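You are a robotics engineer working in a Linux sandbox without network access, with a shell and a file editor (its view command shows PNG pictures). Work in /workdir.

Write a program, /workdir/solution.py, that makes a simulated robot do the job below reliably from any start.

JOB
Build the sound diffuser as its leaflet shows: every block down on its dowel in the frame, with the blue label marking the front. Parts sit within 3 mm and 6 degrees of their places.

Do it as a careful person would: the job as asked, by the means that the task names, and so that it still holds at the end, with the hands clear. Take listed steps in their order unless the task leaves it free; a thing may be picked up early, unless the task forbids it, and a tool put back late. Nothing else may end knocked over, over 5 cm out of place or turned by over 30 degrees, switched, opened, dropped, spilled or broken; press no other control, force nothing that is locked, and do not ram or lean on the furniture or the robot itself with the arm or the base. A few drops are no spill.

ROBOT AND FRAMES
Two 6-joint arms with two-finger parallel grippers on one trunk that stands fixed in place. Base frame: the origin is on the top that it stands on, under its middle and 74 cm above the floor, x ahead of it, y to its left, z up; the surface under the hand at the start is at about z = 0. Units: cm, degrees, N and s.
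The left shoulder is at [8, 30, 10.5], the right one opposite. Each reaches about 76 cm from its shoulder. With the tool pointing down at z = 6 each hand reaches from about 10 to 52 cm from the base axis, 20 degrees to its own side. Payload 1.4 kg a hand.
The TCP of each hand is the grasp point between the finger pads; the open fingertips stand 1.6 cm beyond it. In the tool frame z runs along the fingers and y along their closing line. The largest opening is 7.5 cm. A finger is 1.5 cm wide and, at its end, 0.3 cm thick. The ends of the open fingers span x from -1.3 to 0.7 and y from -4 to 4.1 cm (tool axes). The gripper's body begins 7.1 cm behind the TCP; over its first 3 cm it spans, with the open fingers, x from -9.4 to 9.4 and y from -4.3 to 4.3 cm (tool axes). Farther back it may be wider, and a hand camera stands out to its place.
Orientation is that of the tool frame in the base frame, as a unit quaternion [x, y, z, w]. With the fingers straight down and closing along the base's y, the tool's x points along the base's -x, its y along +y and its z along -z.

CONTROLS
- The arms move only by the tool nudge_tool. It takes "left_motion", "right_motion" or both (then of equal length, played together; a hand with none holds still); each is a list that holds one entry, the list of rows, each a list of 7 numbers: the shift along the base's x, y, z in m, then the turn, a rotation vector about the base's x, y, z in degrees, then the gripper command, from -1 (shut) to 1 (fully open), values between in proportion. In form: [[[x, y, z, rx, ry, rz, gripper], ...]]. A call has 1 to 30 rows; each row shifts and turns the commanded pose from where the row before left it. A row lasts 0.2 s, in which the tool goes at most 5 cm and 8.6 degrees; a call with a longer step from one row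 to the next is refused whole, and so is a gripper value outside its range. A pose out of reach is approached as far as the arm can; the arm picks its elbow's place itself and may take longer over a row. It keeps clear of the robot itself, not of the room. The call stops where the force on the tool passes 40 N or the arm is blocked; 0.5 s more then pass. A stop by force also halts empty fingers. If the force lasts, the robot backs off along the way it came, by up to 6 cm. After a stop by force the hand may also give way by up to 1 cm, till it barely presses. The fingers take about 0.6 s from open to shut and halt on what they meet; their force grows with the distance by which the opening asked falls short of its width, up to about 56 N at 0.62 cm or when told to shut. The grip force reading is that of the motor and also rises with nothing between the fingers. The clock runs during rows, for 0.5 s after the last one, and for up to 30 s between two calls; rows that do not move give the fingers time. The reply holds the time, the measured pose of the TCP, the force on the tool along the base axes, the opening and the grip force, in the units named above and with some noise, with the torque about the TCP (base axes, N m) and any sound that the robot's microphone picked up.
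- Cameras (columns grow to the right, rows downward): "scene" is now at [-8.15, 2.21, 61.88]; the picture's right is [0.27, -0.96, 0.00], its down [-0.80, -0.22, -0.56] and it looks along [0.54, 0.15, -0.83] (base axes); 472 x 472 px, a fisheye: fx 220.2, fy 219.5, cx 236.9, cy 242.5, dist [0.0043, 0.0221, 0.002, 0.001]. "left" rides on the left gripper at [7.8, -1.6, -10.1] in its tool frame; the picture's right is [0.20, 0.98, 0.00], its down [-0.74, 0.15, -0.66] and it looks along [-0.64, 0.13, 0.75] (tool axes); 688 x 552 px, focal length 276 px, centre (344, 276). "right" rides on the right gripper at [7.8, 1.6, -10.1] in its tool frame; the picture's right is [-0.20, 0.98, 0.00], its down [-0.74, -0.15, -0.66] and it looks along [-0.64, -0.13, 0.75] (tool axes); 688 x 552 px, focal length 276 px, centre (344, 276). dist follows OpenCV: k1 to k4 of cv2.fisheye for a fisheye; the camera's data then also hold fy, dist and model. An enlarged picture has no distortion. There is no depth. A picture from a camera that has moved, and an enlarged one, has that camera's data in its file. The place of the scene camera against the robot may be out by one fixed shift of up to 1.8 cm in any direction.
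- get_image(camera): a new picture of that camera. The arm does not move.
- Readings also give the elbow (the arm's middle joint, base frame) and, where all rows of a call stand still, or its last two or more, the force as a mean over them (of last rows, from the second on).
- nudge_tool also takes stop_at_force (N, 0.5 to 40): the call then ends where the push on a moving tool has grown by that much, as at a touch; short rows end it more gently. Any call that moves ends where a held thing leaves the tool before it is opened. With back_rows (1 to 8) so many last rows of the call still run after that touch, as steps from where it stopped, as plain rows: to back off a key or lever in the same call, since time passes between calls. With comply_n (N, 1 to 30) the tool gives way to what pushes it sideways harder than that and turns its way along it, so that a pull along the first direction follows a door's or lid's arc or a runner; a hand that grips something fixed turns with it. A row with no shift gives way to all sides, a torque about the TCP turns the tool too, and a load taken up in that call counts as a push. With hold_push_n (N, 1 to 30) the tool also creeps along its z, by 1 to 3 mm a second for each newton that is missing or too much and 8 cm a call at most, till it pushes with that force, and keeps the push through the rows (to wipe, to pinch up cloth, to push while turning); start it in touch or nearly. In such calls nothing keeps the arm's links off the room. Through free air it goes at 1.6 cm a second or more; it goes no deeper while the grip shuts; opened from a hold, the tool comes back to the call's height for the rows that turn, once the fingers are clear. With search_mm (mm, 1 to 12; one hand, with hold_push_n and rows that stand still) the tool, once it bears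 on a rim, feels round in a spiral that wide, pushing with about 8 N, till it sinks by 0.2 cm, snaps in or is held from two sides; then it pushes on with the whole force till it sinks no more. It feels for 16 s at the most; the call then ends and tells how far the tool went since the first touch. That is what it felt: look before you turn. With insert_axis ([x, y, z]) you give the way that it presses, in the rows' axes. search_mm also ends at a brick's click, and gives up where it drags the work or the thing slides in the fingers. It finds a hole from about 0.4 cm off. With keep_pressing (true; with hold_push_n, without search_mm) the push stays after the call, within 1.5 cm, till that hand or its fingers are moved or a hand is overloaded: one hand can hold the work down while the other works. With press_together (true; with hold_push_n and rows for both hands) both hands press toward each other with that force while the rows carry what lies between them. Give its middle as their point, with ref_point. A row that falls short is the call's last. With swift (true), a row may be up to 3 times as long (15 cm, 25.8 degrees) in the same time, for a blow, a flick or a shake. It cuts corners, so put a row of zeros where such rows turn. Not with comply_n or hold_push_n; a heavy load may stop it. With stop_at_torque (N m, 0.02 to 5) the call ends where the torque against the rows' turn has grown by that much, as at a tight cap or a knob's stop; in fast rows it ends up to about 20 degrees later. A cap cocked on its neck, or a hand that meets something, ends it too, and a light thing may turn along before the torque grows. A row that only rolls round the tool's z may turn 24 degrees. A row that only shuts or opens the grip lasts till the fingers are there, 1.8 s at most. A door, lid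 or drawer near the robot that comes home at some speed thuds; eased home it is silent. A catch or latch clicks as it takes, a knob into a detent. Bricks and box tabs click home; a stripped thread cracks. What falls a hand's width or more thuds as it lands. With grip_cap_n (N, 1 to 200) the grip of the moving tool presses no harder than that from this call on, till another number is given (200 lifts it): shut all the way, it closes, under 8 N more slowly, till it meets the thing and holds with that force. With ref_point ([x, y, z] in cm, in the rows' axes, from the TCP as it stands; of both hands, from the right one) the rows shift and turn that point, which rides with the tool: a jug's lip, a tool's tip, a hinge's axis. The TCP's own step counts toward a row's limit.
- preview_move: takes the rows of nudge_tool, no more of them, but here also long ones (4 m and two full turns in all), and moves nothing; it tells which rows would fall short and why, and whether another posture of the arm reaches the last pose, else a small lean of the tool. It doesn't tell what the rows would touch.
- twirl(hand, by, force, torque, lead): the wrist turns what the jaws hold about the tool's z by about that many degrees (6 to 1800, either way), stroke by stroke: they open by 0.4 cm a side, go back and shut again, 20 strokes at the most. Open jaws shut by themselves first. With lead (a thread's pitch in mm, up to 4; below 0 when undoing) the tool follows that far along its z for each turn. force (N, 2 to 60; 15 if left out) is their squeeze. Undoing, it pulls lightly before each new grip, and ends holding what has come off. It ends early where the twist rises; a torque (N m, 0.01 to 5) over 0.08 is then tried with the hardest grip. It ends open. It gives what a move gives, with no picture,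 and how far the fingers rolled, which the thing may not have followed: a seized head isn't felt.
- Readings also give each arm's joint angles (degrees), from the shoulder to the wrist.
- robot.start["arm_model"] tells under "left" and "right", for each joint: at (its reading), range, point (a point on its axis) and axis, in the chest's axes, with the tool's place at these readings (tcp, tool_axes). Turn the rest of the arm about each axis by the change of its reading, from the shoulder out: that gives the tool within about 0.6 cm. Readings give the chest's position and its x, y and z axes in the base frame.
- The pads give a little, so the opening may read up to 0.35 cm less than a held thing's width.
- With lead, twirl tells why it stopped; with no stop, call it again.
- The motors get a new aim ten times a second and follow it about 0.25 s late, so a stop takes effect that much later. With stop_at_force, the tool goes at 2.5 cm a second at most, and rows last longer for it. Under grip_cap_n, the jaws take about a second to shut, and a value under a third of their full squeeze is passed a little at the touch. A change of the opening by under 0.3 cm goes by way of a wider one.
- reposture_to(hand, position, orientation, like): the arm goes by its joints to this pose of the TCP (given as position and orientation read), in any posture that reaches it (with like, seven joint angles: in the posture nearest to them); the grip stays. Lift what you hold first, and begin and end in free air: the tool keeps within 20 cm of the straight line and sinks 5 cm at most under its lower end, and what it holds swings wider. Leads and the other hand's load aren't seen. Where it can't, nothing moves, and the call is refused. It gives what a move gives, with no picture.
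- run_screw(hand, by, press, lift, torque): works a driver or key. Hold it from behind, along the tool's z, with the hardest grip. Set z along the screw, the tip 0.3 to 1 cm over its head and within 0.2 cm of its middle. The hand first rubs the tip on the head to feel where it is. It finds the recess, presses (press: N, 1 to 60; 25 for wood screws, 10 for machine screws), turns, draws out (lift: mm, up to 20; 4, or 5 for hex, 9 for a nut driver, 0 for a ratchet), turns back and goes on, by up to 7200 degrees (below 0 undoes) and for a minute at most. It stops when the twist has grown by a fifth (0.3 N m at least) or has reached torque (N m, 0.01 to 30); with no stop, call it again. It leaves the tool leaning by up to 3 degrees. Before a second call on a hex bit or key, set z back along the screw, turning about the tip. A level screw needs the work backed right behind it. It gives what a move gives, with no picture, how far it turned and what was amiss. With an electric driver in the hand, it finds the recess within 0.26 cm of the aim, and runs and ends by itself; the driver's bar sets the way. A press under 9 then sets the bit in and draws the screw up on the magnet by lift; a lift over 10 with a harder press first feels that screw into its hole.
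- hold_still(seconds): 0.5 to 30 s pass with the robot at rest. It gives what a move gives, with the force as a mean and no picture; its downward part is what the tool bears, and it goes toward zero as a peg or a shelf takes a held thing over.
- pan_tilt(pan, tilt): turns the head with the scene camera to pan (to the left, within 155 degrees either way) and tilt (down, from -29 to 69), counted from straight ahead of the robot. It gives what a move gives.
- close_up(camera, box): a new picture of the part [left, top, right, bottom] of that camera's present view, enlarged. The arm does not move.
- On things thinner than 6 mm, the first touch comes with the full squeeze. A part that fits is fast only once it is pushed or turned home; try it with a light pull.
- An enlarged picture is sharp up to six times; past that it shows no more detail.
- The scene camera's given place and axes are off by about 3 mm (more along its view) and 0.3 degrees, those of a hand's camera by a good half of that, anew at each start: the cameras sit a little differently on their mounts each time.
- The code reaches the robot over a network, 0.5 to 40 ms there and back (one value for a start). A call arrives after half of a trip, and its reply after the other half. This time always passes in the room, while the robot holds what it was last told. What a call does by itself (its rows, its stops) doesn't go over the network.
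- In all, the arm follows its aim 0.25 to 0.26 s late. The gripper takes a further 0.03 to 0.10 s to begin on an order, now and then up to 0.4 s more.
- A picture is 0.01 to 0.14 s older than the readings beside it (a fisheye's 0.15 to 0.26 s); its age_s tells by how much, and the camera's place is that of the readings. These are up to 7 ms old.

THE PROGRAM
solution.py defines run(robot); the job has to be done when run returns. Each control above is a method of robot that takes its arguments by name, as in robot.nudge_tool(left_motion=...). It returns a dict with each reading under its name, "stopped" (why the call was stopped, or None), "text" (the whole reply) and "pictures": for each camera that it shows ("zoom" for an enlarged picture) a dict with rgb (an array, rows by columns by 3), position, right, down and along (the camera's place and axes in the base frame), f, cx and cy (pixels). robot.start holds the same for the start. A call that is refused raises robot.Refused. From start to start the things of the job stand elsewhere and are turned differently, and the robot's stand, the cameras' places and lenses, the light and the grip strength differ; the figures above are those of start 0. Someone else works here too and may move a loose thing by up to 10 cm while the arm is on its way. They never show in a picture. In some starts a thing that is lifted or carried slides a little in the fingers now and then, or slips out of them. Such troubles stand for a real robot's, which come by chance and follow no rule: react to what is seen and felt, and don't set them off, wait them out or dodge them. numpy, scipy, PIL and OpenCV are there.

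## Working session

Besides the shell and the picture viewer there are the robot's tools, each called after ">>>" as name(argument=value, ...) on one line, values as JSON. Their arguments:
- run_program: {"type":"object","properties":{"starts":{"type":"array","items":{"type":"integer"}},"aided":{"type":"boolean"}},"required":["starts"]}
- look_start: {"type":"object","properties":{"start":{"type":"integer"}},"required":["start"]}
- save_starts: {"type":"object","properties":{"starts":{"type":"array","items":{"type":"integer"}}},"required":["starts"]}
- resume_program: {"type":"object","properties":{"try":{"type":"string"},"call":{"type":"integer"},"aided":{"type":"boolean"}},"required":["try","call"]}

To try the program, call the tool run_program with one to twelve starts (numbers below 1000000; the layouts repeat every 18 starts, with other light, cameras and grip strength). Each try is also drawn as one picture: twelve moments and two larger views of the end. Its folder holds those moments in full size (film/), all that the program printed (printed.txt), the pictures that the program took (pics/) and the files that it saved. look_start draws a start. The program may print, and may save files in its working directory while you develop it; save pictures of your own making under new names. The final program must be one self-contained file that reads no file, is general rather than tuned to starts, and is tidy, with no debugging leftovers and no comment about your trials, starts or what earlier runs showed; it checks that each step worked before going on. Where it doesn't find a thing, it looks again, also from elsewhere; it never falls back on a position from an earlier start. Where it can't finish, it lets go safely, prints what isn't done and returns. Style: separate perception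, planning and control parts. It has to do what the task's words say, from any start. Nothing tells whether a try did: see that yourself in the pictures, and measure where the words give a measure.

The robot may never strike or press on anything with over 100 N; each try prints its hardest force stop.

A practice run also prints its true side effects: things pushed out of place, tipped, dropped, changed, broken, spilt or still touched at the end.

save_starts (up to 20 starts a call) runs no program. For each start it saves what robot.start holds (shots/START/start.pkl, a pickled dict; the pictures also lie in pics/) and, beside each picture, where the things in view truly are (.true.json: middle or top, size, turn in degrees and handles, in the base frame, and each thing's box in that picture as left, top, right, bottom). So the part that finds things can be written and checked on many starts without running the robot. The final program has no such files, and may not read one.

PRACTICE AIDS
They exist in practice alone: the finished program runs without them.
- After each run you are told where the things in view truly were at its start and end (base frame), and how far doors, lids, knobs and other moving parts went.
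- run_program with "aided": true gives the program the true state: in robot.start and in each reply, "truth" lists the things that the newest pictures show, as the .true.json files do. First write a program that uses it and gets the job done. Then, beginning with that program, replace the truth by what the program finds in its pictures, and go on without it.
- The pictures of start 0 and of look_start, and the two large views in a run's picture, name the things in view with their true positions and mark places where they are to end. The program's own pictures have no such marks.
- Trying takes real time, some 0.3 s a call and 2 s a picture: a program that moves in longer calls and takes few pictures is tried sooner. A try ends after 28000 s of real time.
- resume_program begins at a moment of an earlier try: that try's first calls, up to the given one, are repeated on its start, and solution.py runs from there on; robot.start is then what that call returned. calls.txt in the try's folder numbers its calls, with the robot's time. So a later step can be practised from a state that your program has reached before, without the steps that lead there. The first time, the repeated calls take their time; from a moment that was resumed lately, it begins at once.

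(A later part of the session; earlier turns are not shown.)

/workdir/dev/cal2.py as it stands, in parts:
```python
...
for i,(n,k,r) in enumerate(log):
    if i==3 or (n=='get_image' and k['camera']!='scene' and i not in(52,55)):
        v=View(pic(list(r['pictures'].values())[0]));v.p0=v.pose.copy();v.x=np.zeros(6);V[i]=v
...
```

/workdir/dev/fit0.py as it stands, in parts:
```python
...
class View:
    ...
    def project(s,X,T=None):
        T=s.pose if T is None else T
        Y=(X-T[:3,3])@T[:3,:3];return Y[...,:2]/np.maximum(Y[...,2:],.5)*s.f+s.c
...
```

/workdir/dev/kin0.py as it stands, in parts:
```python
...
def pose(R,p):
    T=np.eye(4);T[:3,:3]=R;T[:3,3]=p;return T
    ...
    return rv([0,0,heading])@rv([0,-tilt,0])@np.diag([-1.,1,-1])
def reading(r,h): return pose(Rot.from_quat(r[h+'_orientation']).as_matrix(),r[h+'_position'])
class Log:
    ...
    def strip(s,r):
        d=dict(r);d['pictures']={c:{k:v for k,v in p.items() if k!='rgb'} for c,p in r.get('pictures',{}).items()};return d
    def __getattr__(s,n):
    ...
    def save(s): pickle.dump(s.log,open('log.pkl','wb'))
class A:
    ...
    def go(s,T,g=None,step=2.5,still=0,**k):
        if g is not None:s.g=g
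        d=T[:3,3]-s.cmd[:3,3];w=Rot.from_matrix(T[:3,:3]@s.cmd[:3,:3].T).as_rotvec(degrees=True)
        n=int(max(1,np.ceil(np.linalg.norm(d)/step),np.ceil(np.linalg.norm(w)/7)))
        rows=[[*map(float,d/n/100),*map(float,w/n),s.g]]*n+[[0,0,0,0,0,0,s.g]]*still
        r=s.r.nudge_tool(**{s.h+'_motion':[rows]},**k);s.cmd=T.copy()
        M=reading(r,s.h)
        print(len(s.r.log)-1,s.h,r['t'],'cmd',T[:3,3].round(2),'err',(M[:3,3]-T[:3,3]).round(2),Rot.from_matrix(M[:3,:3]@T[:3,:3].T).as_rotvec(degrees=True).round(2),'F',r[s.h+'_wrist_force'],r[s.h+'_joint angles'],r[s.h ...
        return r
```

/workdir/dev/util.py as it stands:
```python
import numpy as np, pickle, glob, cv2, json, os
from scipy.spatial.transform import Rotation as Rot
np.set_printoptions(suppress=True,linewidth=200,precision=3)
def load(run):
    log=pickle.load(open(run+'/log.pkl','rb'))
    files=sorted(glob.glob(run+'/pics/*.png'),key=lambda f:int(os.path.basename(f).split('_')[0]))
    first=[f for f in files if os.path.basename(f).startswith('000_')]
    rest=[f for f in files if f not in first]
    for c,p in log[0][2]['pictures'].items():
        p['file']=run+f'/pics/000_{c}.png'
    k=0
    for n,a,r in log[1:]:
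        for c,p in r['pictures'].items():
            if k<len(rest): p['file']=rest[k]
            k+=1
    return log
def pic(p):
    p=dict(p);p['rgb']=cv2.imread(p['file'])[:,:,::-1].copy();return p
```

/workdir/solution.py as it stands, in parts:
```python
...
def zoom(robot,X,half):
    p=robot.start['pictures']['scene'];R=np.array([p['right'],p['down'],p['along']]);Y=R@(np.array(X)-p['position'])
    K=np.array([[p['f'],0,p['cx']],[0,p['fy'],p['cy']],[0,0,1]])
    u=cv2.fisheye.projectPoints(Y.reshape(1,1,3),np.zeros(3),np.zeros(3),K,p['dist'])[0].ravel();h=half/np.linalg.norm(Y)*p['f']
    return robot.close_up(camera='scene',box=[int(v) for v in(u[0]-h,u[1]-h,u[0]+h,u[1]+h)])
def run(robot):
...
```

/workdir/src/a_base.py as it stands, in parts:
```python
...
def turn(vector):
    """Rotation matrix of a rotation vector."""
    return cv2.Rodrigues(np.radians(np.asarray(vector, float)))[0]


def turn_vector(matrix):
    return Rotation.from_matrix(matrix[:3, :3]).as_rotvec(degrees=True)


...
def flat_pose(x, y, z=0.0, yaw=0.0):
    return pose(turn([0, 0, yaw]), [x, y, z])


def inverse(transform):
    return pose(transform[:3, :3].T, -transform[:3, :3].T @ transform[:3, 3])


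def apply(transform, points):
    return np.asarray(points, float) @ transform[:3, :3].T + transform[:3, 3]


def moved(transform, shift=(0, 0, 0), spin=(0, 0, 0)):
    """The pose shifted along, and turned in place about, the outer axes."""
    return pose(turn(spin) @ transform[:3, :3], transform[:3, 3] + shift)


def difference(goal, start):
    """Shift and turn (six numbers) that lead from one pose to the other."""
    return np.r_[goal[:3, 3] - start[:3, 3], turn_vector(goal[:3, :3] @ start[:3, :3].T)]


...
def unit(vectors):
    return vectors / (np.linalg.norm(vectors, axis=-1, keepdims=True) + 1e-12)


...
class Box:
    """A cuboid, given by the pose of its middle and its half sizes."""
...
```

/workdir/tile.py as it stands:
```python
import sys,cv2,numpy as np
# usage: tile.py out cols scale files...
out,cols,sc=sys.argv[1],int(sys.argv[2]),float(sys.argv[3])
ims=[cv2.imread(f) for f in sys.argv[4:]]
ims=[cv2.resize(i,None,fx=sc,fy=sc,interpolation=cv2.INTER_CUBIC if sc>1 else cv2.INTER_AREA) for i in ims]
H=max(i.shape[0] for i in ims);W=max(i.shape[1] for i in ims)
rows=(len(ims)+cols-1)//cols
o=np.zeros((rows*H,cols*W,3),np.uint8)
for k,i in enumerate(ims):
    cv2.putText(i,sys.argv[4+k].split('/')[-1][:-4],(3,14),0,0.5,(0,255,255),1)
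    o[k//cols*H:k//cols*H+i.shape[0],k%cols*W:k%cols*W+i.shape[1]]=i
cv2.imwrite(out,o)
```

View /workdir/v/a.png

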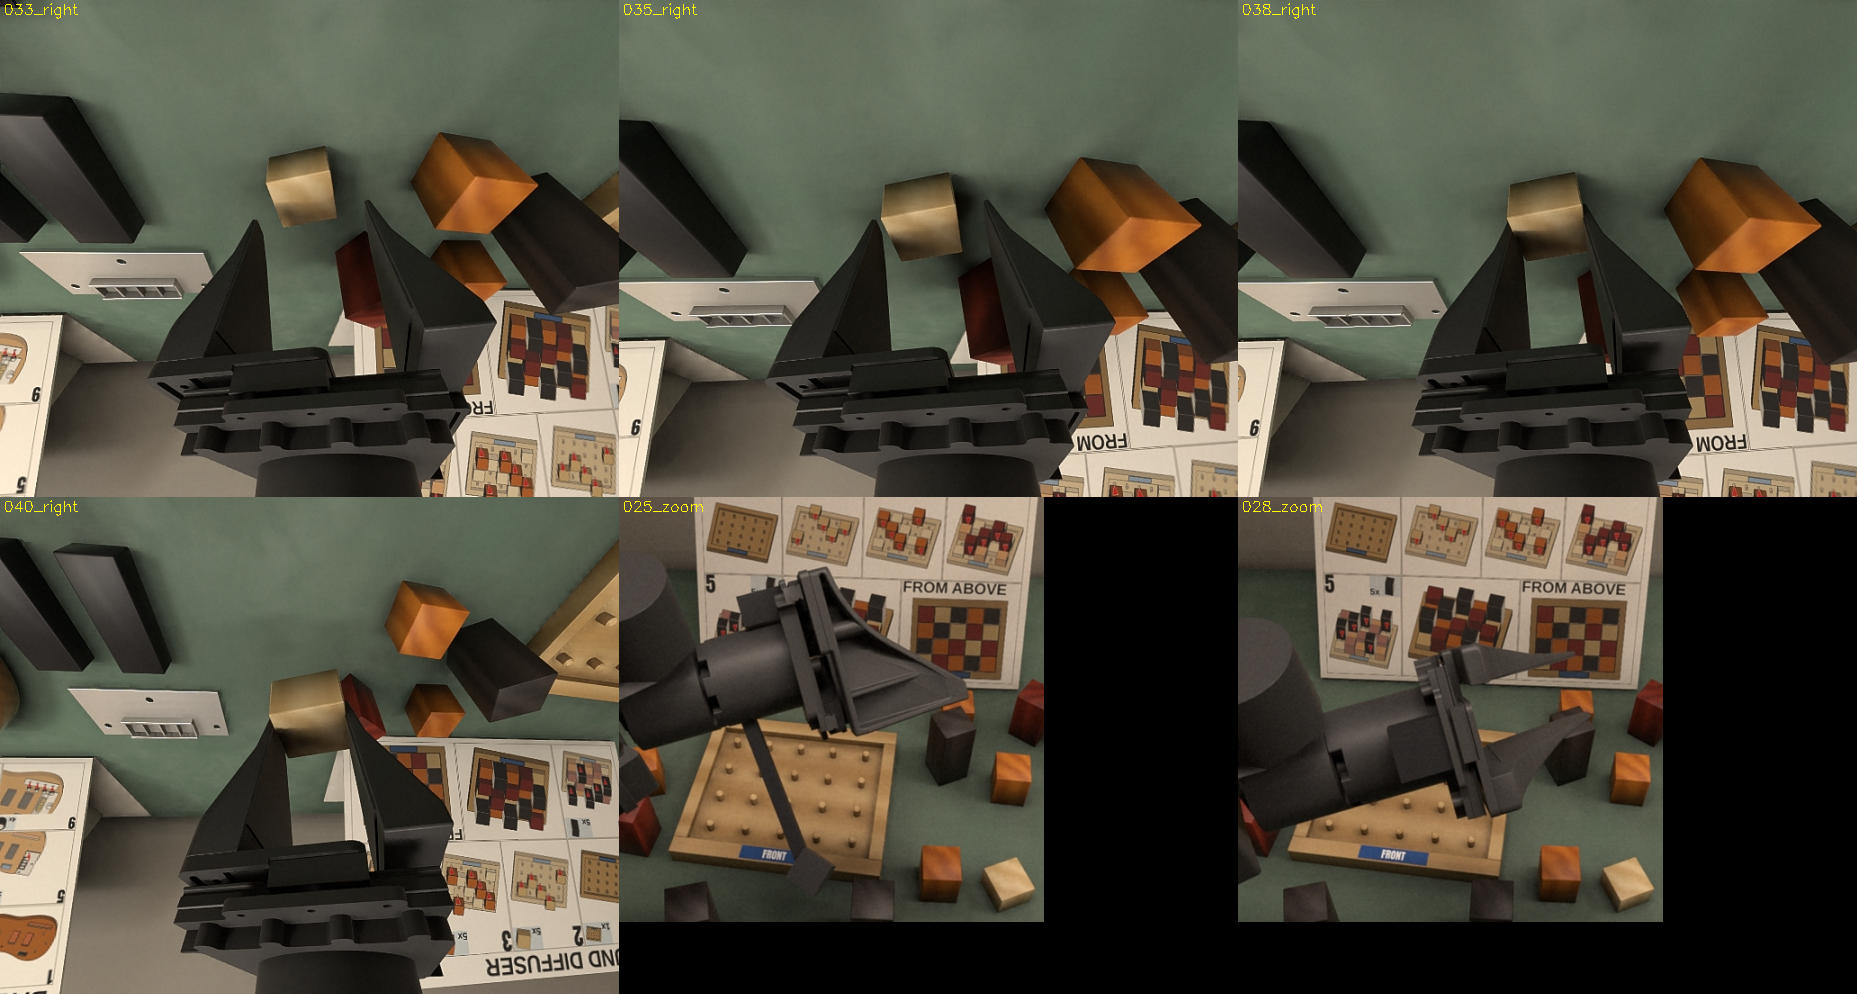

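```bash
cd /workdir; cat > dev/grip.py <<'E'
from fit0 import *
from kin0 import reading
log=load('runs/005_start2')
Z=[r for n,k,r in log if n=='close_up']
S=28
for j,r in enumerate(Z):
    v=View(pic(r['pictures']['zoom']));v.pose=moved(v.pose,[.24,1.1,-.33],[-.05,.16,-.43]);T=reading(r,'left')
    a,z=np.meshgrid(np.arange(-13,12,1/S) if j==0 else np.arange(-9,9,1/S),np.arange(-23,4,1/S))
    X=np.stack([a,0*a+(-2 if (v.pose[:3,3]-T[:3,3])@T[:3,1]<0 else 2),z],-1) if j==0 else np.stack([0*a-3,a,z],-1)
    im=cv2.remap(v.rgb[:,:,::-1],v.project(apply(T,X)).astype(np.float32),None,cv2.INTER_CUBIC);im=(255*(im/255.)**.6).astype(np.uint8)
    for k in range(int(a.min()),13):
        u=int((k-a.min())*S);cv2.putText(im,str(k),(u-5,10),0,.35,(0,255,255))
        for m in range(-23,4):
            w=int((m+23)*S);cv2.circle(im,(u,w),2 if k%5==0 and m%5==0 else 1,(0,255,255) if k and m else (0,0,255),-1)
            if u==0:cv2.putText(im,str(m),(3,w+3),0,.35,(0,255,255))
    cv2.imwrite(f'v/c{j}.png',im)
# FK check
m=log[0][2]['arm_model']
for h in('left','right'):
  E=[]
  for run in('003','005'):
    for n,k,r in load(f'runs/{run}_start2'):
        if h+'_position' not in r:continue
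        T=np.eye(4)
        for q,a,p,ax in zip(r[h+'_joint angles'],m[h]['at'],m[h]['point'],m[h]['axis']):
            R=turn(np.array(ax)*(q-a));T=T@pose(R,p-R@p)
        T=T@pose(np.array(m[h]['tool_axes']).T,m[h]['tcp']);T[:3,3]+=[0,0,10.5]
        E.append(difference(T,reading(r,h)))
  print(h,np.mean(E,0),np.std(E,0))
print([ (n,list(r.keys())) for n,k,r in log if n=='get_image'][0])
for i,(n,k,r) in enumerate(log):
    if n=='get_image':
        h=k['camera'];v=View(pic(r['pictures'][h]));C=inverse(reading(log[i-1][2],h))@v.pose;print(h,C[:3,3],turn_vector(C))
E
rm v/c*.png; python3 dev/grip.py;  python3 tile.py v/a.png 2 1 v/c*.png
```

```text
Traceback (most recent call last):
  File "/workdir/dev/grip.py", line 7, in <module>
    v=View(pic(r['pictures']['zoom']));v.pose=moved(v.pose,[.24,1.1,-.33],[-.05,.16,-.43]);T=reading(r,'left')
                                                                                             ~~~~~~~^^^^^^^^^^
  File "/workdir/dev/kin0.py", line 8, in reading
    def reading(r,h): return pose(Rot.from_quat(r[h+'_orientation']).as_matrix(),r[h+'_position'])
                                                ~^^^^^^^^^^^^^^^^^^
KeyError: 'left_orientation'
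[ WARN:0@0.008] global loadsave.cpp:275 findDecoder imread_('v/c*.png'): can't open/read file: check file path/integrity
Traceback (most recent call last):
  File "/workdir/tile.py", line 5, in <module>
    ims=[cv2.resize(i,None,fx=sc,fy=sc,interpolation=cv2.INTER_CUBIC if sc>1 else cv2.INTER_AREA) for i in ims]
         ~~~~~~~~~~^^^^^^^^^^^^^^^^^^^^^^^^^^^^^^^^^^^^^^^^^^^^^^^^^^^^^^^^^^^^^^^^^^^^^^^^^^^^^^
cv2.error: OpenCV(4.12.0) /io/opencv/modules/imgproc/src/resize.cpp:4208: error: (-215:Assertion failed) !ssize.empty() in function 'resize'
```

View /workdir/v/a.png

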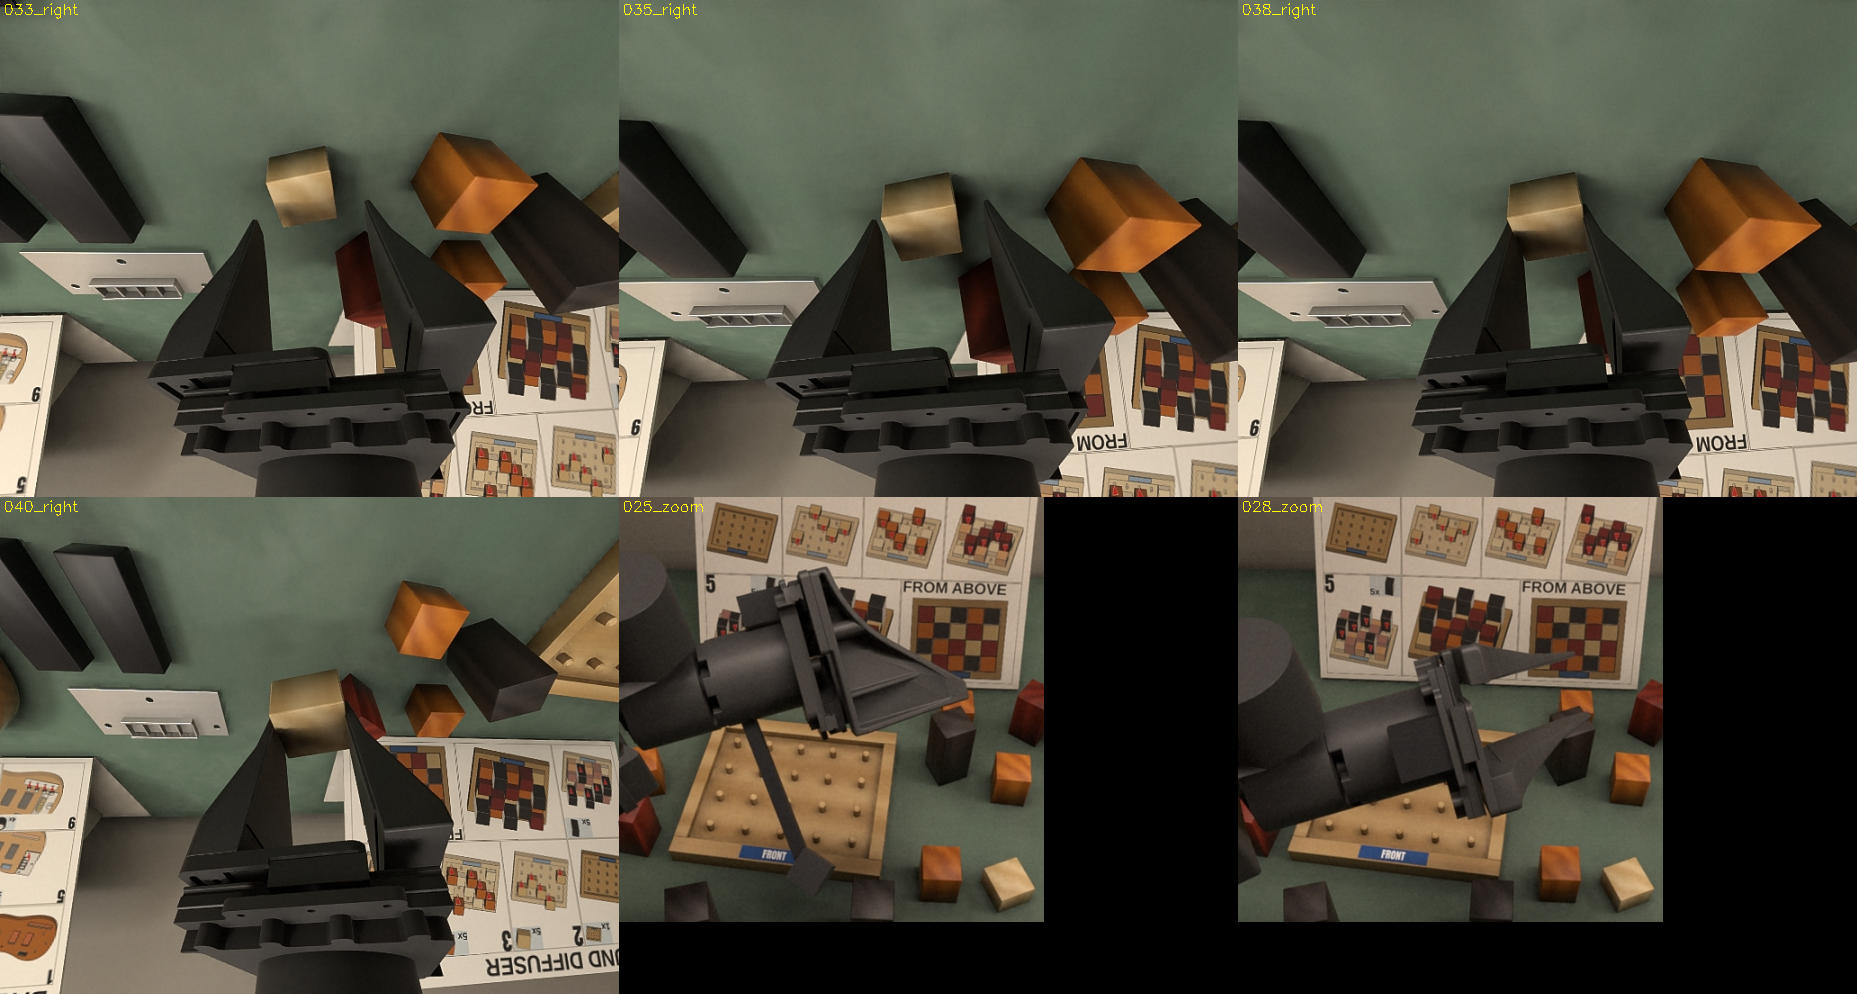

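```bash
cd /workdir; sed -i "s/^Z=.*/Z=[{**log[i-1][2],**r} for i,(n,k,r) in enumerate(log) if n=='close_up']/" dev/grip.py; rm v/a.png; python3 dev/grip.py &&  python3 tile.py v/a.png 2 1 v/c*.png
```

```text
left [-0.005 -0.008 -0.005  0.009 -0.006  0.001] [0.019 0.021 0.025 0.057 0.077 0.063]
right [ 0.018  0.03  -0.006 -0.017 -0.03   0.035] [0.013 0.016 0.018 0.038 0.048 0.025]
('get_image', ['stopped', 'text', 'taken', 'truth', 'pictures'])
left [  7.755  -1.615 -10.17 ] [-34.303 -27.967  74.801]
left [  7.708  -1.675 -10.19 ] [-34.363 -27.93   74.783]
left [  7.706  -1.684 -10.191] [-34.359 -27.916  74.749]
left [  7.719  -1.643 -10.158] [-34.36  -27.923  74.79 ]
left [  7.717  -1.653 -10.158] [-34.37  -27.905  74.75 ]
left [  7.728  -1.663 -10.155] [-34.436 -27.931  74.756]
right [  7.799   1.604 -10.162] [-29.535 -36.239  96.879]
right [  7.801   1.609 -10.151] [-29.507 -36.185  96.899]
right [  7.805   1.626 -10.153] [-29.478 -36.289  96.864]
right [  7.813   1.628 -10.132] [-29.436 -36.347  96.851]
```

View /workdir/v/a.png

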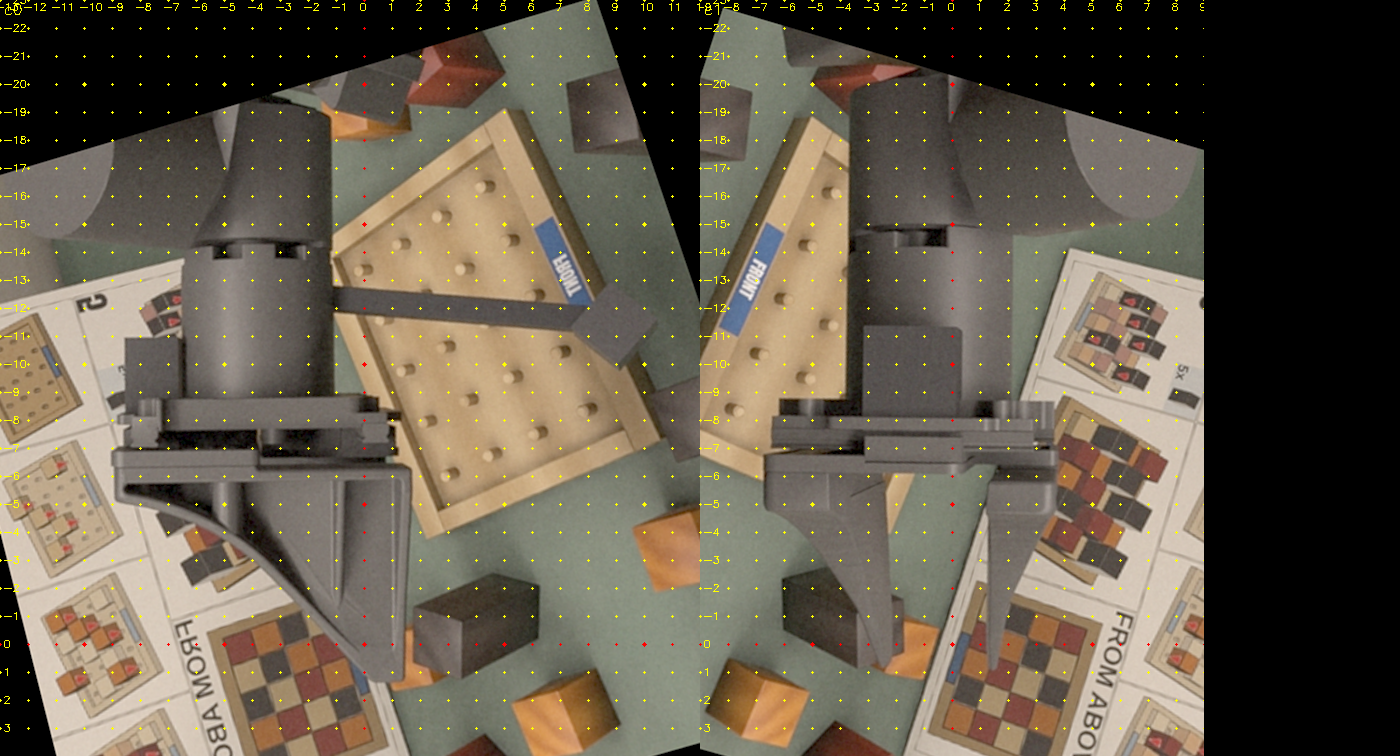

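```bash
cd /workdir; cat > src/c_kin.py <<'E'

# ======================================================================================
# Model of the robot
# ======================================================================================

TOOL_DOWN = np.diag([-1.0, 1.0, -1.0])
FULL_OPENING = 7.5
FINGER_TIP = np.array([0.35, 0.0, 1.6])
# Outline of a finger in the tool's x and z, with its thickness there.
FINGER_FRONT = np.array([[0.7, 1.55, 0.3], [0.8, -1.8, 0.95], [1.0, -4.6, 2.4], [1.0, -6.6, 2.4]])
FINGER_BACK = np.array([[-0.1, 1.55, 0.3], [-3.3, -1.8, 0.95], [-7.6, -4.6, 2.4], [-9.4, -5.0, 2.4]])
GRIPPER_BODY = Box(flat_pose(-4.3, 0, -7.6), np.array([5.1, 4.5, 1.2]))


def tool_pose(position, heading, tilt):
    """Fingers down, then swung out by tilt towards the heading."""
    return pose(turn([0, 0, heading]) @ turn([0, -tilt, 0]) @ TOOL_DOWN, position)


def finger_corners(opening, side):
    outline = np.vstack([FINGER_FRONT, FINGER_BACK])
    return np.vstack([np.c_[outline[:, 0], side * (opening / 2 + part * outline[:, 2]), outline[:, 1]]
                      for part in (0, 1)])


class Kinematics:
    """One arm: a turning base, three joints that pitch, one that swings sideways and one that rolls."""
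    JOINTS = [0, 1, 3, 4, 5, 6]
    SQUARE = np.array([0.0, 0.0, 90.0, 90.0, 90.0, 0.0])    # here all axes lie along the base's

    def __init__(self, start, hand):
        model = start["arm_model"][hand]
        chest = pose(np.array(start["chest axes"]).T, start["chest position"])
        self.range = np.array(model["range"])[self.JOINTS]
        self.points = apply(chest, model["point"])[self.JOINTS]
        self.axes = unit(np.array(model["axis"])[self.JOINTS] @ chest[:3, :3].T)
        tool = chest @ pose(Rotation.from_matrix(np.array(model["tool_axes"]).T).as_matrix(), model["tcp"])
        links = self.links(self.SQUARE - np.array(model["at"])[self.JOINTS])
        self.points = np.array([apply(link, point) for link, point in zip(links, self.points)])
        self.axes = np.round([link[:3, :3] @ axis for link, axis in zip(links, self.axes)])
        self.tool = links[-1] @ tool
        self.wrist = np.r_[self.points[5, :2], self.points[4, 2]]
        self.base = self.points[0]

    def links(self, angles):
        chain, result = np.eye(4), []
        for angle, point, axis in zip(angles, self.points, self.axes):
            rotation = turn(axis * angle)
            chain = chain @ pose(rotation, point - rotation @ point)
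            result.append(chain)
        return result

    def forward(self, joints):
        return self.links(joints - self.SQUARE)[-1] @ self.tool

    def skeleton(self, joints):
        """Shoulder, elbow, end of the forearm, wrist motor and wrist."""
        links = self.links(joints - self.SQUARE)
        motor = self.wrist + [5.5, 0, 0]
        return np.array([self.points[1], apply(links[1], self.points[2]), apply(links[2], self.points[3]),
                         apply(links[3], motor), apply(links[3], self.wrist)])

    def solve(self, tool):
        """Joint angles for a tool pose, whatever their ranges; None if the arm is too short."""
        motion = tool @ inverse(self.tool)
        wrist = apply(motion, self.wrist) - self.base
        heading = np.arctan2(wrist[1], wrist[0])
        m = turn([0, 0, -np.degrees(heading)]) @ motion[:3, :3]
        pitch, roll = np.arctan2(m[0, 2], m[2, 2]), np.arctan2(m[1, 0], m[1, 1])
        swing = -np.arcsin(np.clip(m[1, 2], -1, 1))
        # In the arm's plane a point is the complex number height + i * reach.
        shoulder, elbow, end, middle = (complex(p[2], p[0]) for p in
                                        np.vstack([self.points[1:4], self.wrist]) - self.base)
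        upper, fore = elbow - shoulder, end - elbow
        span = complex(wrist[2], np.hypot(*wrist[:2])) - (middle - end) * np.exp(1j * pitch) - shoulder
        cosine = (abs(span) ** 2 - abs(upper) ** 2 - abs(fore) ** 2) / (2 * abs(upper) * abs(fore))
        if abs(cosine) > 1:
            return None
        bend = np.arccos(cosine) - np.angle(fore / upper)
        lift = np.angle(span / (upper + fore * np.exp(1j * bend)))
        angles = np.degrees([heading, lift, bend, pitch - lift - bend, swing, roll])
        return self.SQUARE + angles * self.axes.sum(axis=1)

    def margin(self, joints):
        """How far the joints are from the nearest end of a range, or from a stretched elbow."""
        if joints is None:
            return -90.0
        return min(np.min(joints - self.range[:, 0]), np.min(self.range[:, 1] - joints), (joints[2] - 28) / 3)

E
cat > dev/survey_main.py <<'E'
def fish(p,X):
    Y=(np.atleast_2d(X)-p['position'])@np.array([p['right'],p['down'],p['along']]).T
    K=np.array([[p['f'],0,p['cx']],[0,p['fy'],p['cy']],[0,0,1]])
    return cv2.fisheye.projectPoints(Y.reshape(-1,1,3),np.zeros(3),np.zeros(3),K,p['dist'])[0][:,0]
def run(robot):
    robot=Log(robot);S=robot.start
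    rows={}
    for h in('left','right'):
        k=Kinematics(S,h);q=np.array(S[h+'_joint angles'])[k.JOINTS]
        g=np.array([0,-30,85,50,90,0.])
        P=[k.forward(q+(g-q)*t) for t in (1-np.cos(np.linspace(0,np.pi,21)))/2]
        rows[h+'_motion']=[[[*map(float,difference(b,a)*[.01,.01,.01,1,1,1]),1] for a,b in zip(P,P[1:])]]
    r=robot.nudge_tool(**rows)
    c=[t['centre'] for t in S['truth'] if 'frame' in t['name']][0]
    robot.pan_tilt(pan=float(np.degrees(np.arctan2(c[1],c[0]+12))),tilt=56)
    p=robot.get_image(camera='scene')['pictures']['scene']
    R=np.array([p['right'],p['down'],p['along']])
    for v in(-.3,.3):
        for u in(-.6,0,.6):
            a=np.array([[u+i*.3,v+j*.3,1] for i in(-1,0,1) for j in(-1,0,1)])
            uv=fish(p,a@R+p['position'])
            robot.close_up(camera='scene',box=[int(x) for x in(*np.floor(uv.min(0)),*np.ceil(uv.max(0)))])
    robot.save()
E
cat src/a_base.py src/c_kin.py > solution.py; sed -n '1,2p;8,18p' dev/kin0.py >> solution.py; cat dev/survey_main.py >> solution.py; python3 -c "
from solution import *
S=pickle.load(open('shots/13/start.pkl','rb'))
for h in ('left','right'):
    k=Kinematics(S,h);print(k.solve(reading(S,h)).round(2),S[h+'_joint angles']);q=np.array([20,10,70,40,60,50.]);print(k.solve(k.forward(q)).round(2), k.forward(np.array([0,-30,85,50,90,0.]))[:3,2:].T.round(2))
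print(Log.save)
"
```

```text
[-46.79   4.04 101.42  75.1   90.43 -46.22] [-46.8, 4.0, 0.0, 101.3, 75.1, 90.5, -46.2]
[20. 10. 70. 40. 60. 50.] [[ 0.97 -0.   -0.26]
 [33.5  30.   41.89]]
[ 0.31 24.91 72.9  81.96 89.66  0.65] [0.3, 24.9, 0.0, 72.8, 82.1, 89.6, 0.7]
[20. 10. 70. 40. 60. 50.] [[  0.97  -0.    -0.26]
 [ 33.48 -29.99  41.88]]
<function Log.save at 0x7f746e2e3b00>
```

>>> run_program(starts=[0,6,13], aided=true)

```text
start 0: the program ran to its end; ended at 6 s after 9 calls; force stops 0; side effects: none; picture: runs/006_start0/film.png
truly, at the start (base frame, cm): diffuser frame middle [38.4, 19.6, 1.3], turned -94.0 degrees; diffuser block middle [46.2, 36.4, 3.4], turned -77.0 degrees; diffuser block middle [21.8, 53.8, 1.4], turned 26.0 degrees; diffuser block middle [38.8, 3.8, 4.4], turned -105.0 degrees; diffuser block middle [46.6, 3.1, 2.4], turned -74.0 degrees; diffuser block middle [18.0, -4.0, 4.4], turned -71.0 degrees; diffuser block middle [38.2, -3.8, 2.4], turned -85.0 degrees; diffuser block middle [20.7, 3.2, 4.4], turned -70.0 degrees; diffuser block middle [24.7, -3.6, 1.4], turned 124.0 degrees; diffuser block middle [23.3, 26.0, 3.4], turned -90.0 degrees; diffuser block middle [31.2, 35.9, 1.4], turned -73.0 degrees; diffuser block middle [18.4, 34.7, 4.4], turned -76.0 degrees; diffuser block middle [46.5, 42.9, 2.4], turned -124.0 degrees; diffuser block middle [25.9, -13.5, 1.4], turned -117.0 degrees; diffuser block middle [26.3, 42.2, 3.4], turned -106.0 degrees; diffuser block middle [45.7, -16.2, 1.4], turned -95.0 degrees
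truly, at the end (base frame, cm): diffuser frame middle [38.4, 19.6, 1.3], turned -94.0 degrees; diffuser block middle [46.2, 36.4, 3.4], turned -77.0 degrees; diffuser block middle [21.8, 53.8, 1.4], turned 26.0 degrees; diffuser block middle [38.8, 3.8, 4.4], turned -105.0 degrees; diffuser block middle [46.6, 3.1, 2.4], turned -74.0 degrees; diffuser block middle [18.0, -4.0, 4.4], turned -71.0 degrees; diffuser block middle [38.2, -3.8, 2.4], turned -85.0 degrees; diffuser block middle [20.7, 3.2, 4.4], turned -70.0 degrees; diffuser block middle [24.7, -3.6, 1.4], turned 124.0 degrees; diffuser block middle [23.3, 26.0, 3.4], turned -90.0 degrees; diffuser block middle [31.2, 35.9, 1.4], turned -73.0 degrees; diffuser block middle [18.4, 34.7, 4.4], turned -76.0 degrees; diffuser block middle [46.5, 42.9, 2.4], turned -124.0 degrees; diffuser block middle [16.4, 41.6, 3.4], turned -83.0 degrees; diffuser block middle [25.9, -13.5, 1.4], turned -117.0 degrees; diffuser block middle [26.3, 42.2, 3.4], turned -106.0 degrees

start 6: the program ran to its end; ended at 6 s after 9 calls; force stops 0; side effects: none; picture: runs/006_start6/film.png
truly, at the start (base frame, cm): diffuser frame middle [38.9, 38.3, 1.3], turned -82.0 degrees; diffuser block middle [50.2, 55.2, 3.4], turned -103.0 degrees; diffuser block middle [13.3, 59.2, 1.4], turned -63.0 degrees; diffuser block middle [39.7, 21.8, 4.4], turned -80.0 degrees; diffuser block middle [49.8, 22.1, 2.4], turned -65.0 degrees; diffuser block middle [21.2, 14.1, 4.4], turned -71.0 degrees; diffuser block middle [39.8, 11.8, 2.4], turned -93.0 degrees; diffuser block middle [29.6, 17.1, 1.4], turned -106.0 degrees; diffuser block middle [21.3, 53.1, 3.4], turned -91.0 degrees; diffuser block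 middle [31.9, 61.6, 1.4], turned -34.0 degrees; diffuser block middle [13.6, 47.8, 4.4], turned -32.0 degrees; diffuser block middle [47.6, 62.6, 2.4], turned -91.0 degrees; diffuser block middle [24.3, 59.2, 3.4], turned -63.0 degrees; diffuser block middle [24.9, 3.4, 1.4], turned -104.0 degrees; diffuser block middle [30.9, 68.3, 3.4], turned 118.0 degrees; diffuser block middle [34.7, 4.0, 1.4], turned -109.0 degrees
truly, at the end (base frame, cm): diffuser frame middle [38.9, 38.3, 1.3], turned -82.0 degrees; diffuser block middle [50.2, 55.2, 3.4], turned -103.0 degrees; diffuser block middle [13.3, 59.2, 1.4], turned -63.0 degrees; diffuser block middle [39.7, 21.8, 4.4], turned -80.0 degrees; diffuser block middle [49.8, 22.1, 2.4], turned -65.0 degrees; diffuser block middle [21.2, 14.1, 4.4], turned -71.0 degrees; diffuser block middle [39.8, 11.8, 2.4], turned -93.0 degrees; diffuser block middle [14.6, 34.5, 4.4], turned 38.0 degrees; diffuser block middle [29.6, 17.1, 1.4], turned -106.0 degrees; diffuser block middle [21.3, 53.1, 3.4], turned -91.0 degrees; diffuser block middle [31.9, 61.6, 1.4], turned -34.0 degrees; diffuser block middle [13.6, 47.8, 4.4], turned -32.0 degrees; diffuser block middle [47.6, 62.6, 2.4], turned -91.0 degrees; diffuser block middle [24.3, 59.2, 3.4], turned -63.0 degrees; diffuser block middle [24.9, 3.4, 1.4], turned -104.0 degrees; diffuser block middle [30.9, 68.3, 3.4], turned 118.0 degrees

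start 13: the program ran to its end; ended at 6 s after 9 calls; force stops 0; side effects: none; picture: runs/006_start13/film.png
truly, at the start (base frame, cm): diffuser frame middle [38.3, 19.1, 1.3], turned -14.0 degrees; diffuser block middle [49.1, 37.5, 3.4], turned -76.0 degrees; diffuser block middle [22.5, 54.7, 1.4], turned -146.0 degrees; diffuser block middle [38.7, 1.3, 4.4], turned -86.0 degrees; diffuser block middle [46.9, 0.6, 2.4], turned -111.0 degrees; diffuser block middle [18.1, -5.9, 4.4], turned -52.0 degrees; diffuser block middle [46.6, -7.2, 2.4], turned -83.0 degrees; diffuser block middle [20.0, 4.5, 4.4], turned -120.0 degrees; diffuser block middle [26.7, -3.8, 1.4], turned -88.0 degrees; diffuser block middle [25.4, 35.2, 3.4], turned -105.0 degrees; diffuser block middle [34.7, 48.4, 1.4], turned -63.0 degrees; diffuser block middle [17.8, 31.8, 4.4], turned 109.0 degrees; diffuser block middle [52.7, 44.9, 2.4], turned -143.0 degrees; diffuser block middle [14.4, 38.4, 3.4], turned -93.0 degrees; diffuser block middle [18.9, -12.5, 1.4], turned -101.0 degrees; diffuser block middle [34.0, 41.6, 3.4], turned -110.0 degrees
truly, at the end (base frame, cm): diffuser frame middle [38.3, 19.1, 1.3], turned -14.0 degrees; diffuser block middle [49.1, 37.5, 3.4], turned -76.0 degrees; diffuser block middle [22.5, 54.7, 1.4], turned -146.0 degrees; diffuser block middle [38.7, 1.3, 4.4], turned -86.0 degrees; diffuser block middle [46.9, 0.6, 2.4], turned -111.0 degrees; diffuser block middle [18.1, -5.9, 4.4], turned -52.0 degrees; diffuser block middle [46.6, -7.2, 2.4], turned -83.0 degrees; diffuser block middle [20.0, 4.5, 4.4], turned -120.0 degrees; diffuser block middle [26.7, -3.8, 1.4], turned -88.0 degrees; diffuser block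 middle [25.4, 35.2, 3.4], turned -105.0 degrees; diffuser block middle [34.7, 48.4, 1.4], turned -63.0 degrees; diffuser block middle [17.8, 31.8, 4.4], turned 109.0 degrees; diffuser block middle [52.7, 44.9, 2.4], turned -143.0 degrees; diffuser block middle [14.4, 38.4, 3.4], turned -93.0 degrees; diffuser block middle [18.9, -12.5, 1.4], turned -101.0 degrees; diffuser block middle [34.0, 41.6, 3.4], turned -110.0 degrees
```

```bash
cd /workdir; cat > dev/mos.py <<'E'
from fit0 import *
def mosaic(P,f=None):
    f=f or np.mean([p['f'] for p in P])
    lo=np.min([[-p['cx']/p['f'],-p['cy']/p['f']] for p in P],0);hi=np.max([[(p['rgb'].shape[1]-p['cx'])/p['f'],(p['rgb'].shape[0]-p['cy'])/p['f']] for p in P],0)
    W,H=((hi-lo)*f).astype(int);acc=np.zeros((H,W,4),np.float32);c=-lo*f
    for p in P:
        h,w=p['rgb'].shape[:2];wt=np.minimum.outer(np.minimum(np.arange(h),np.arange(h)[::-1]),np.minimum(np.arange(w),np.arange(w)[::-1]))[...,None].astype(np.float32)**2
        s=f/p['f'];M=np.array([[s,0,c[0]-.5-s*(p['cx']-.5)],[0,s,c[1]-.5-s*(p['cy']-.5)]])
        acc+=cv2.warpAffine(np.dstack([p['rgb']*wt,wt]),M,(W,H))
    return {**P[0],'f':f,'cx':c[0],'cy':c[1],'rgb':(acc[...,:3]/(acc[...,3:]+1e-6)).round().astype(np.uint8)}
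if __name__=='__main__':
  for s in(0,6):
    log=load(f'runs/006_start{s}');P=[pic(r['pictures']['zoom']) for n,k,r in log if n=='close_up'];print([p['f'] for p in P])
    m=mosaic(P);cv2.imwrite(f'v/c{s}.png',m['rgb'][:,:,::-1])
E
rm v/c*; python3 dev/mos.py &&  python3 tile.py v/a.png 1 .85 v/c*.png
```

```text
[635.1, 699.0, 634.1, 637.1, 699.0, 634.1]
[637.1, 699.0, 635.6, 635.1, 699.0, 634.1]
```

View /workdir/v/a.png

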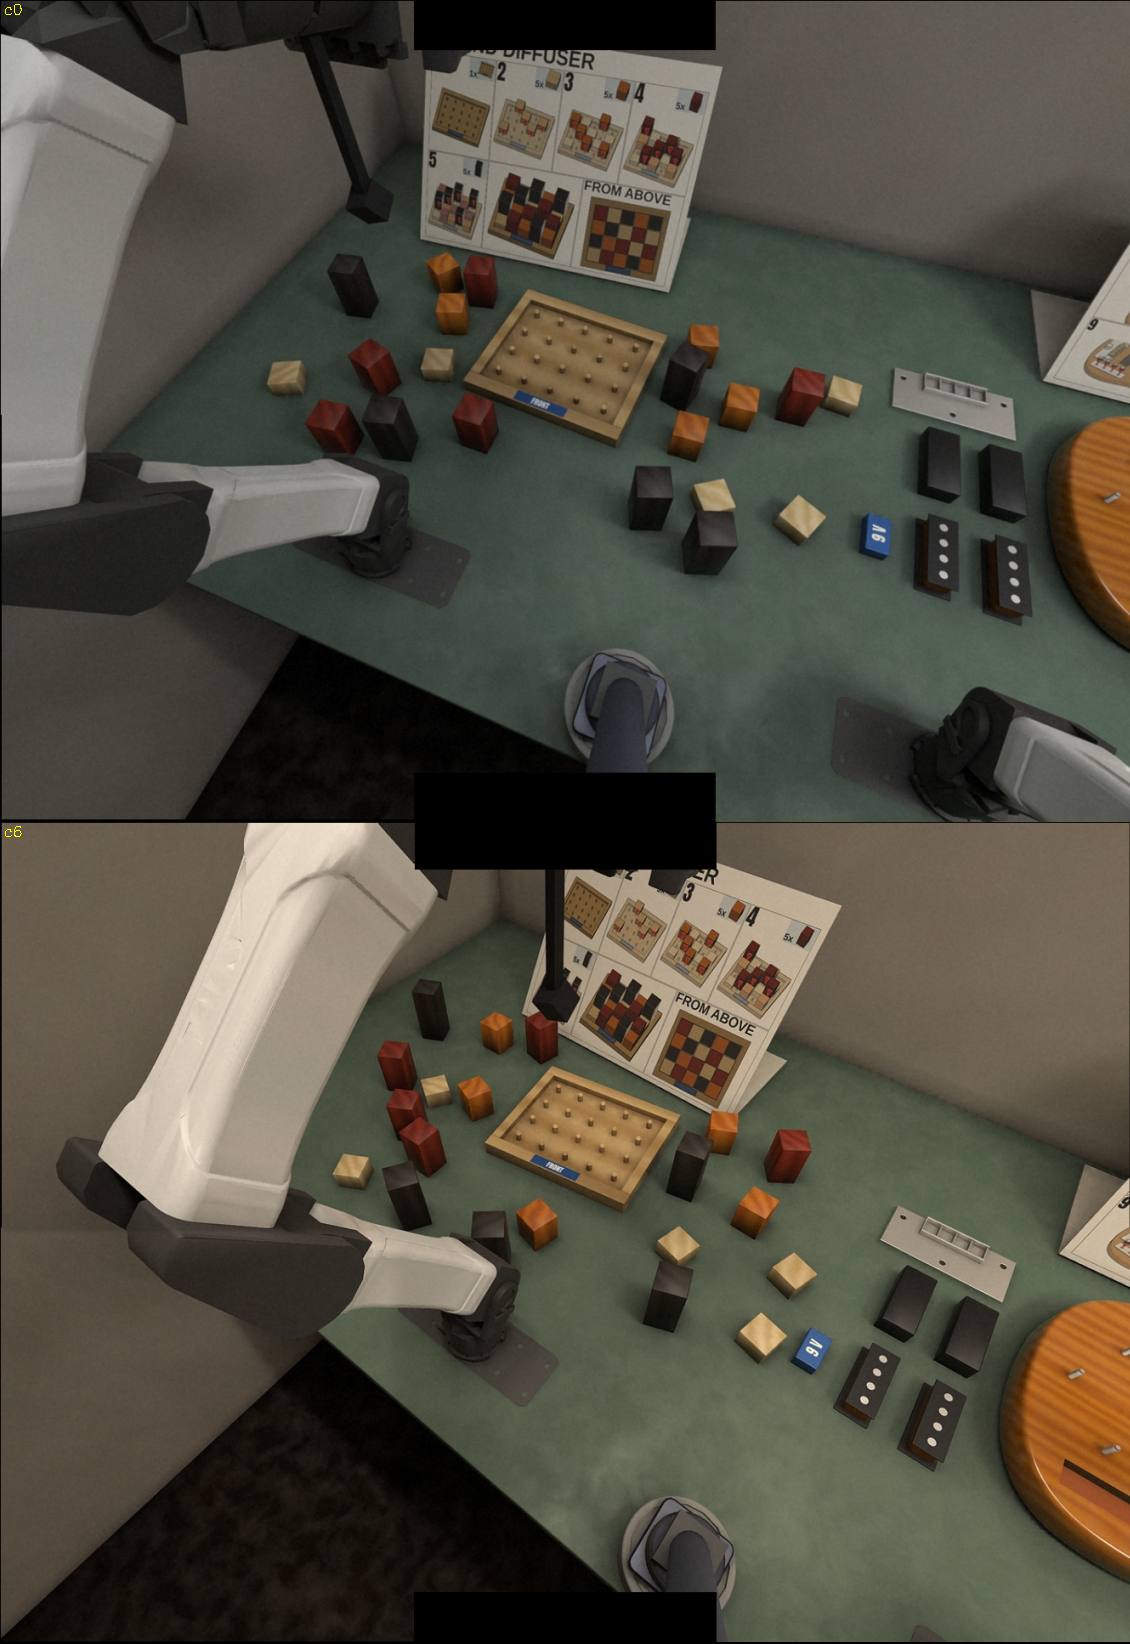

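```bash
cd /workdir; sed -i 's/\[0,-30,85,50,90,0.\]/[0,-32,80,15,90,0.]/' solution.py; grep -c '0,-32' solution.py
```

```text
1
```

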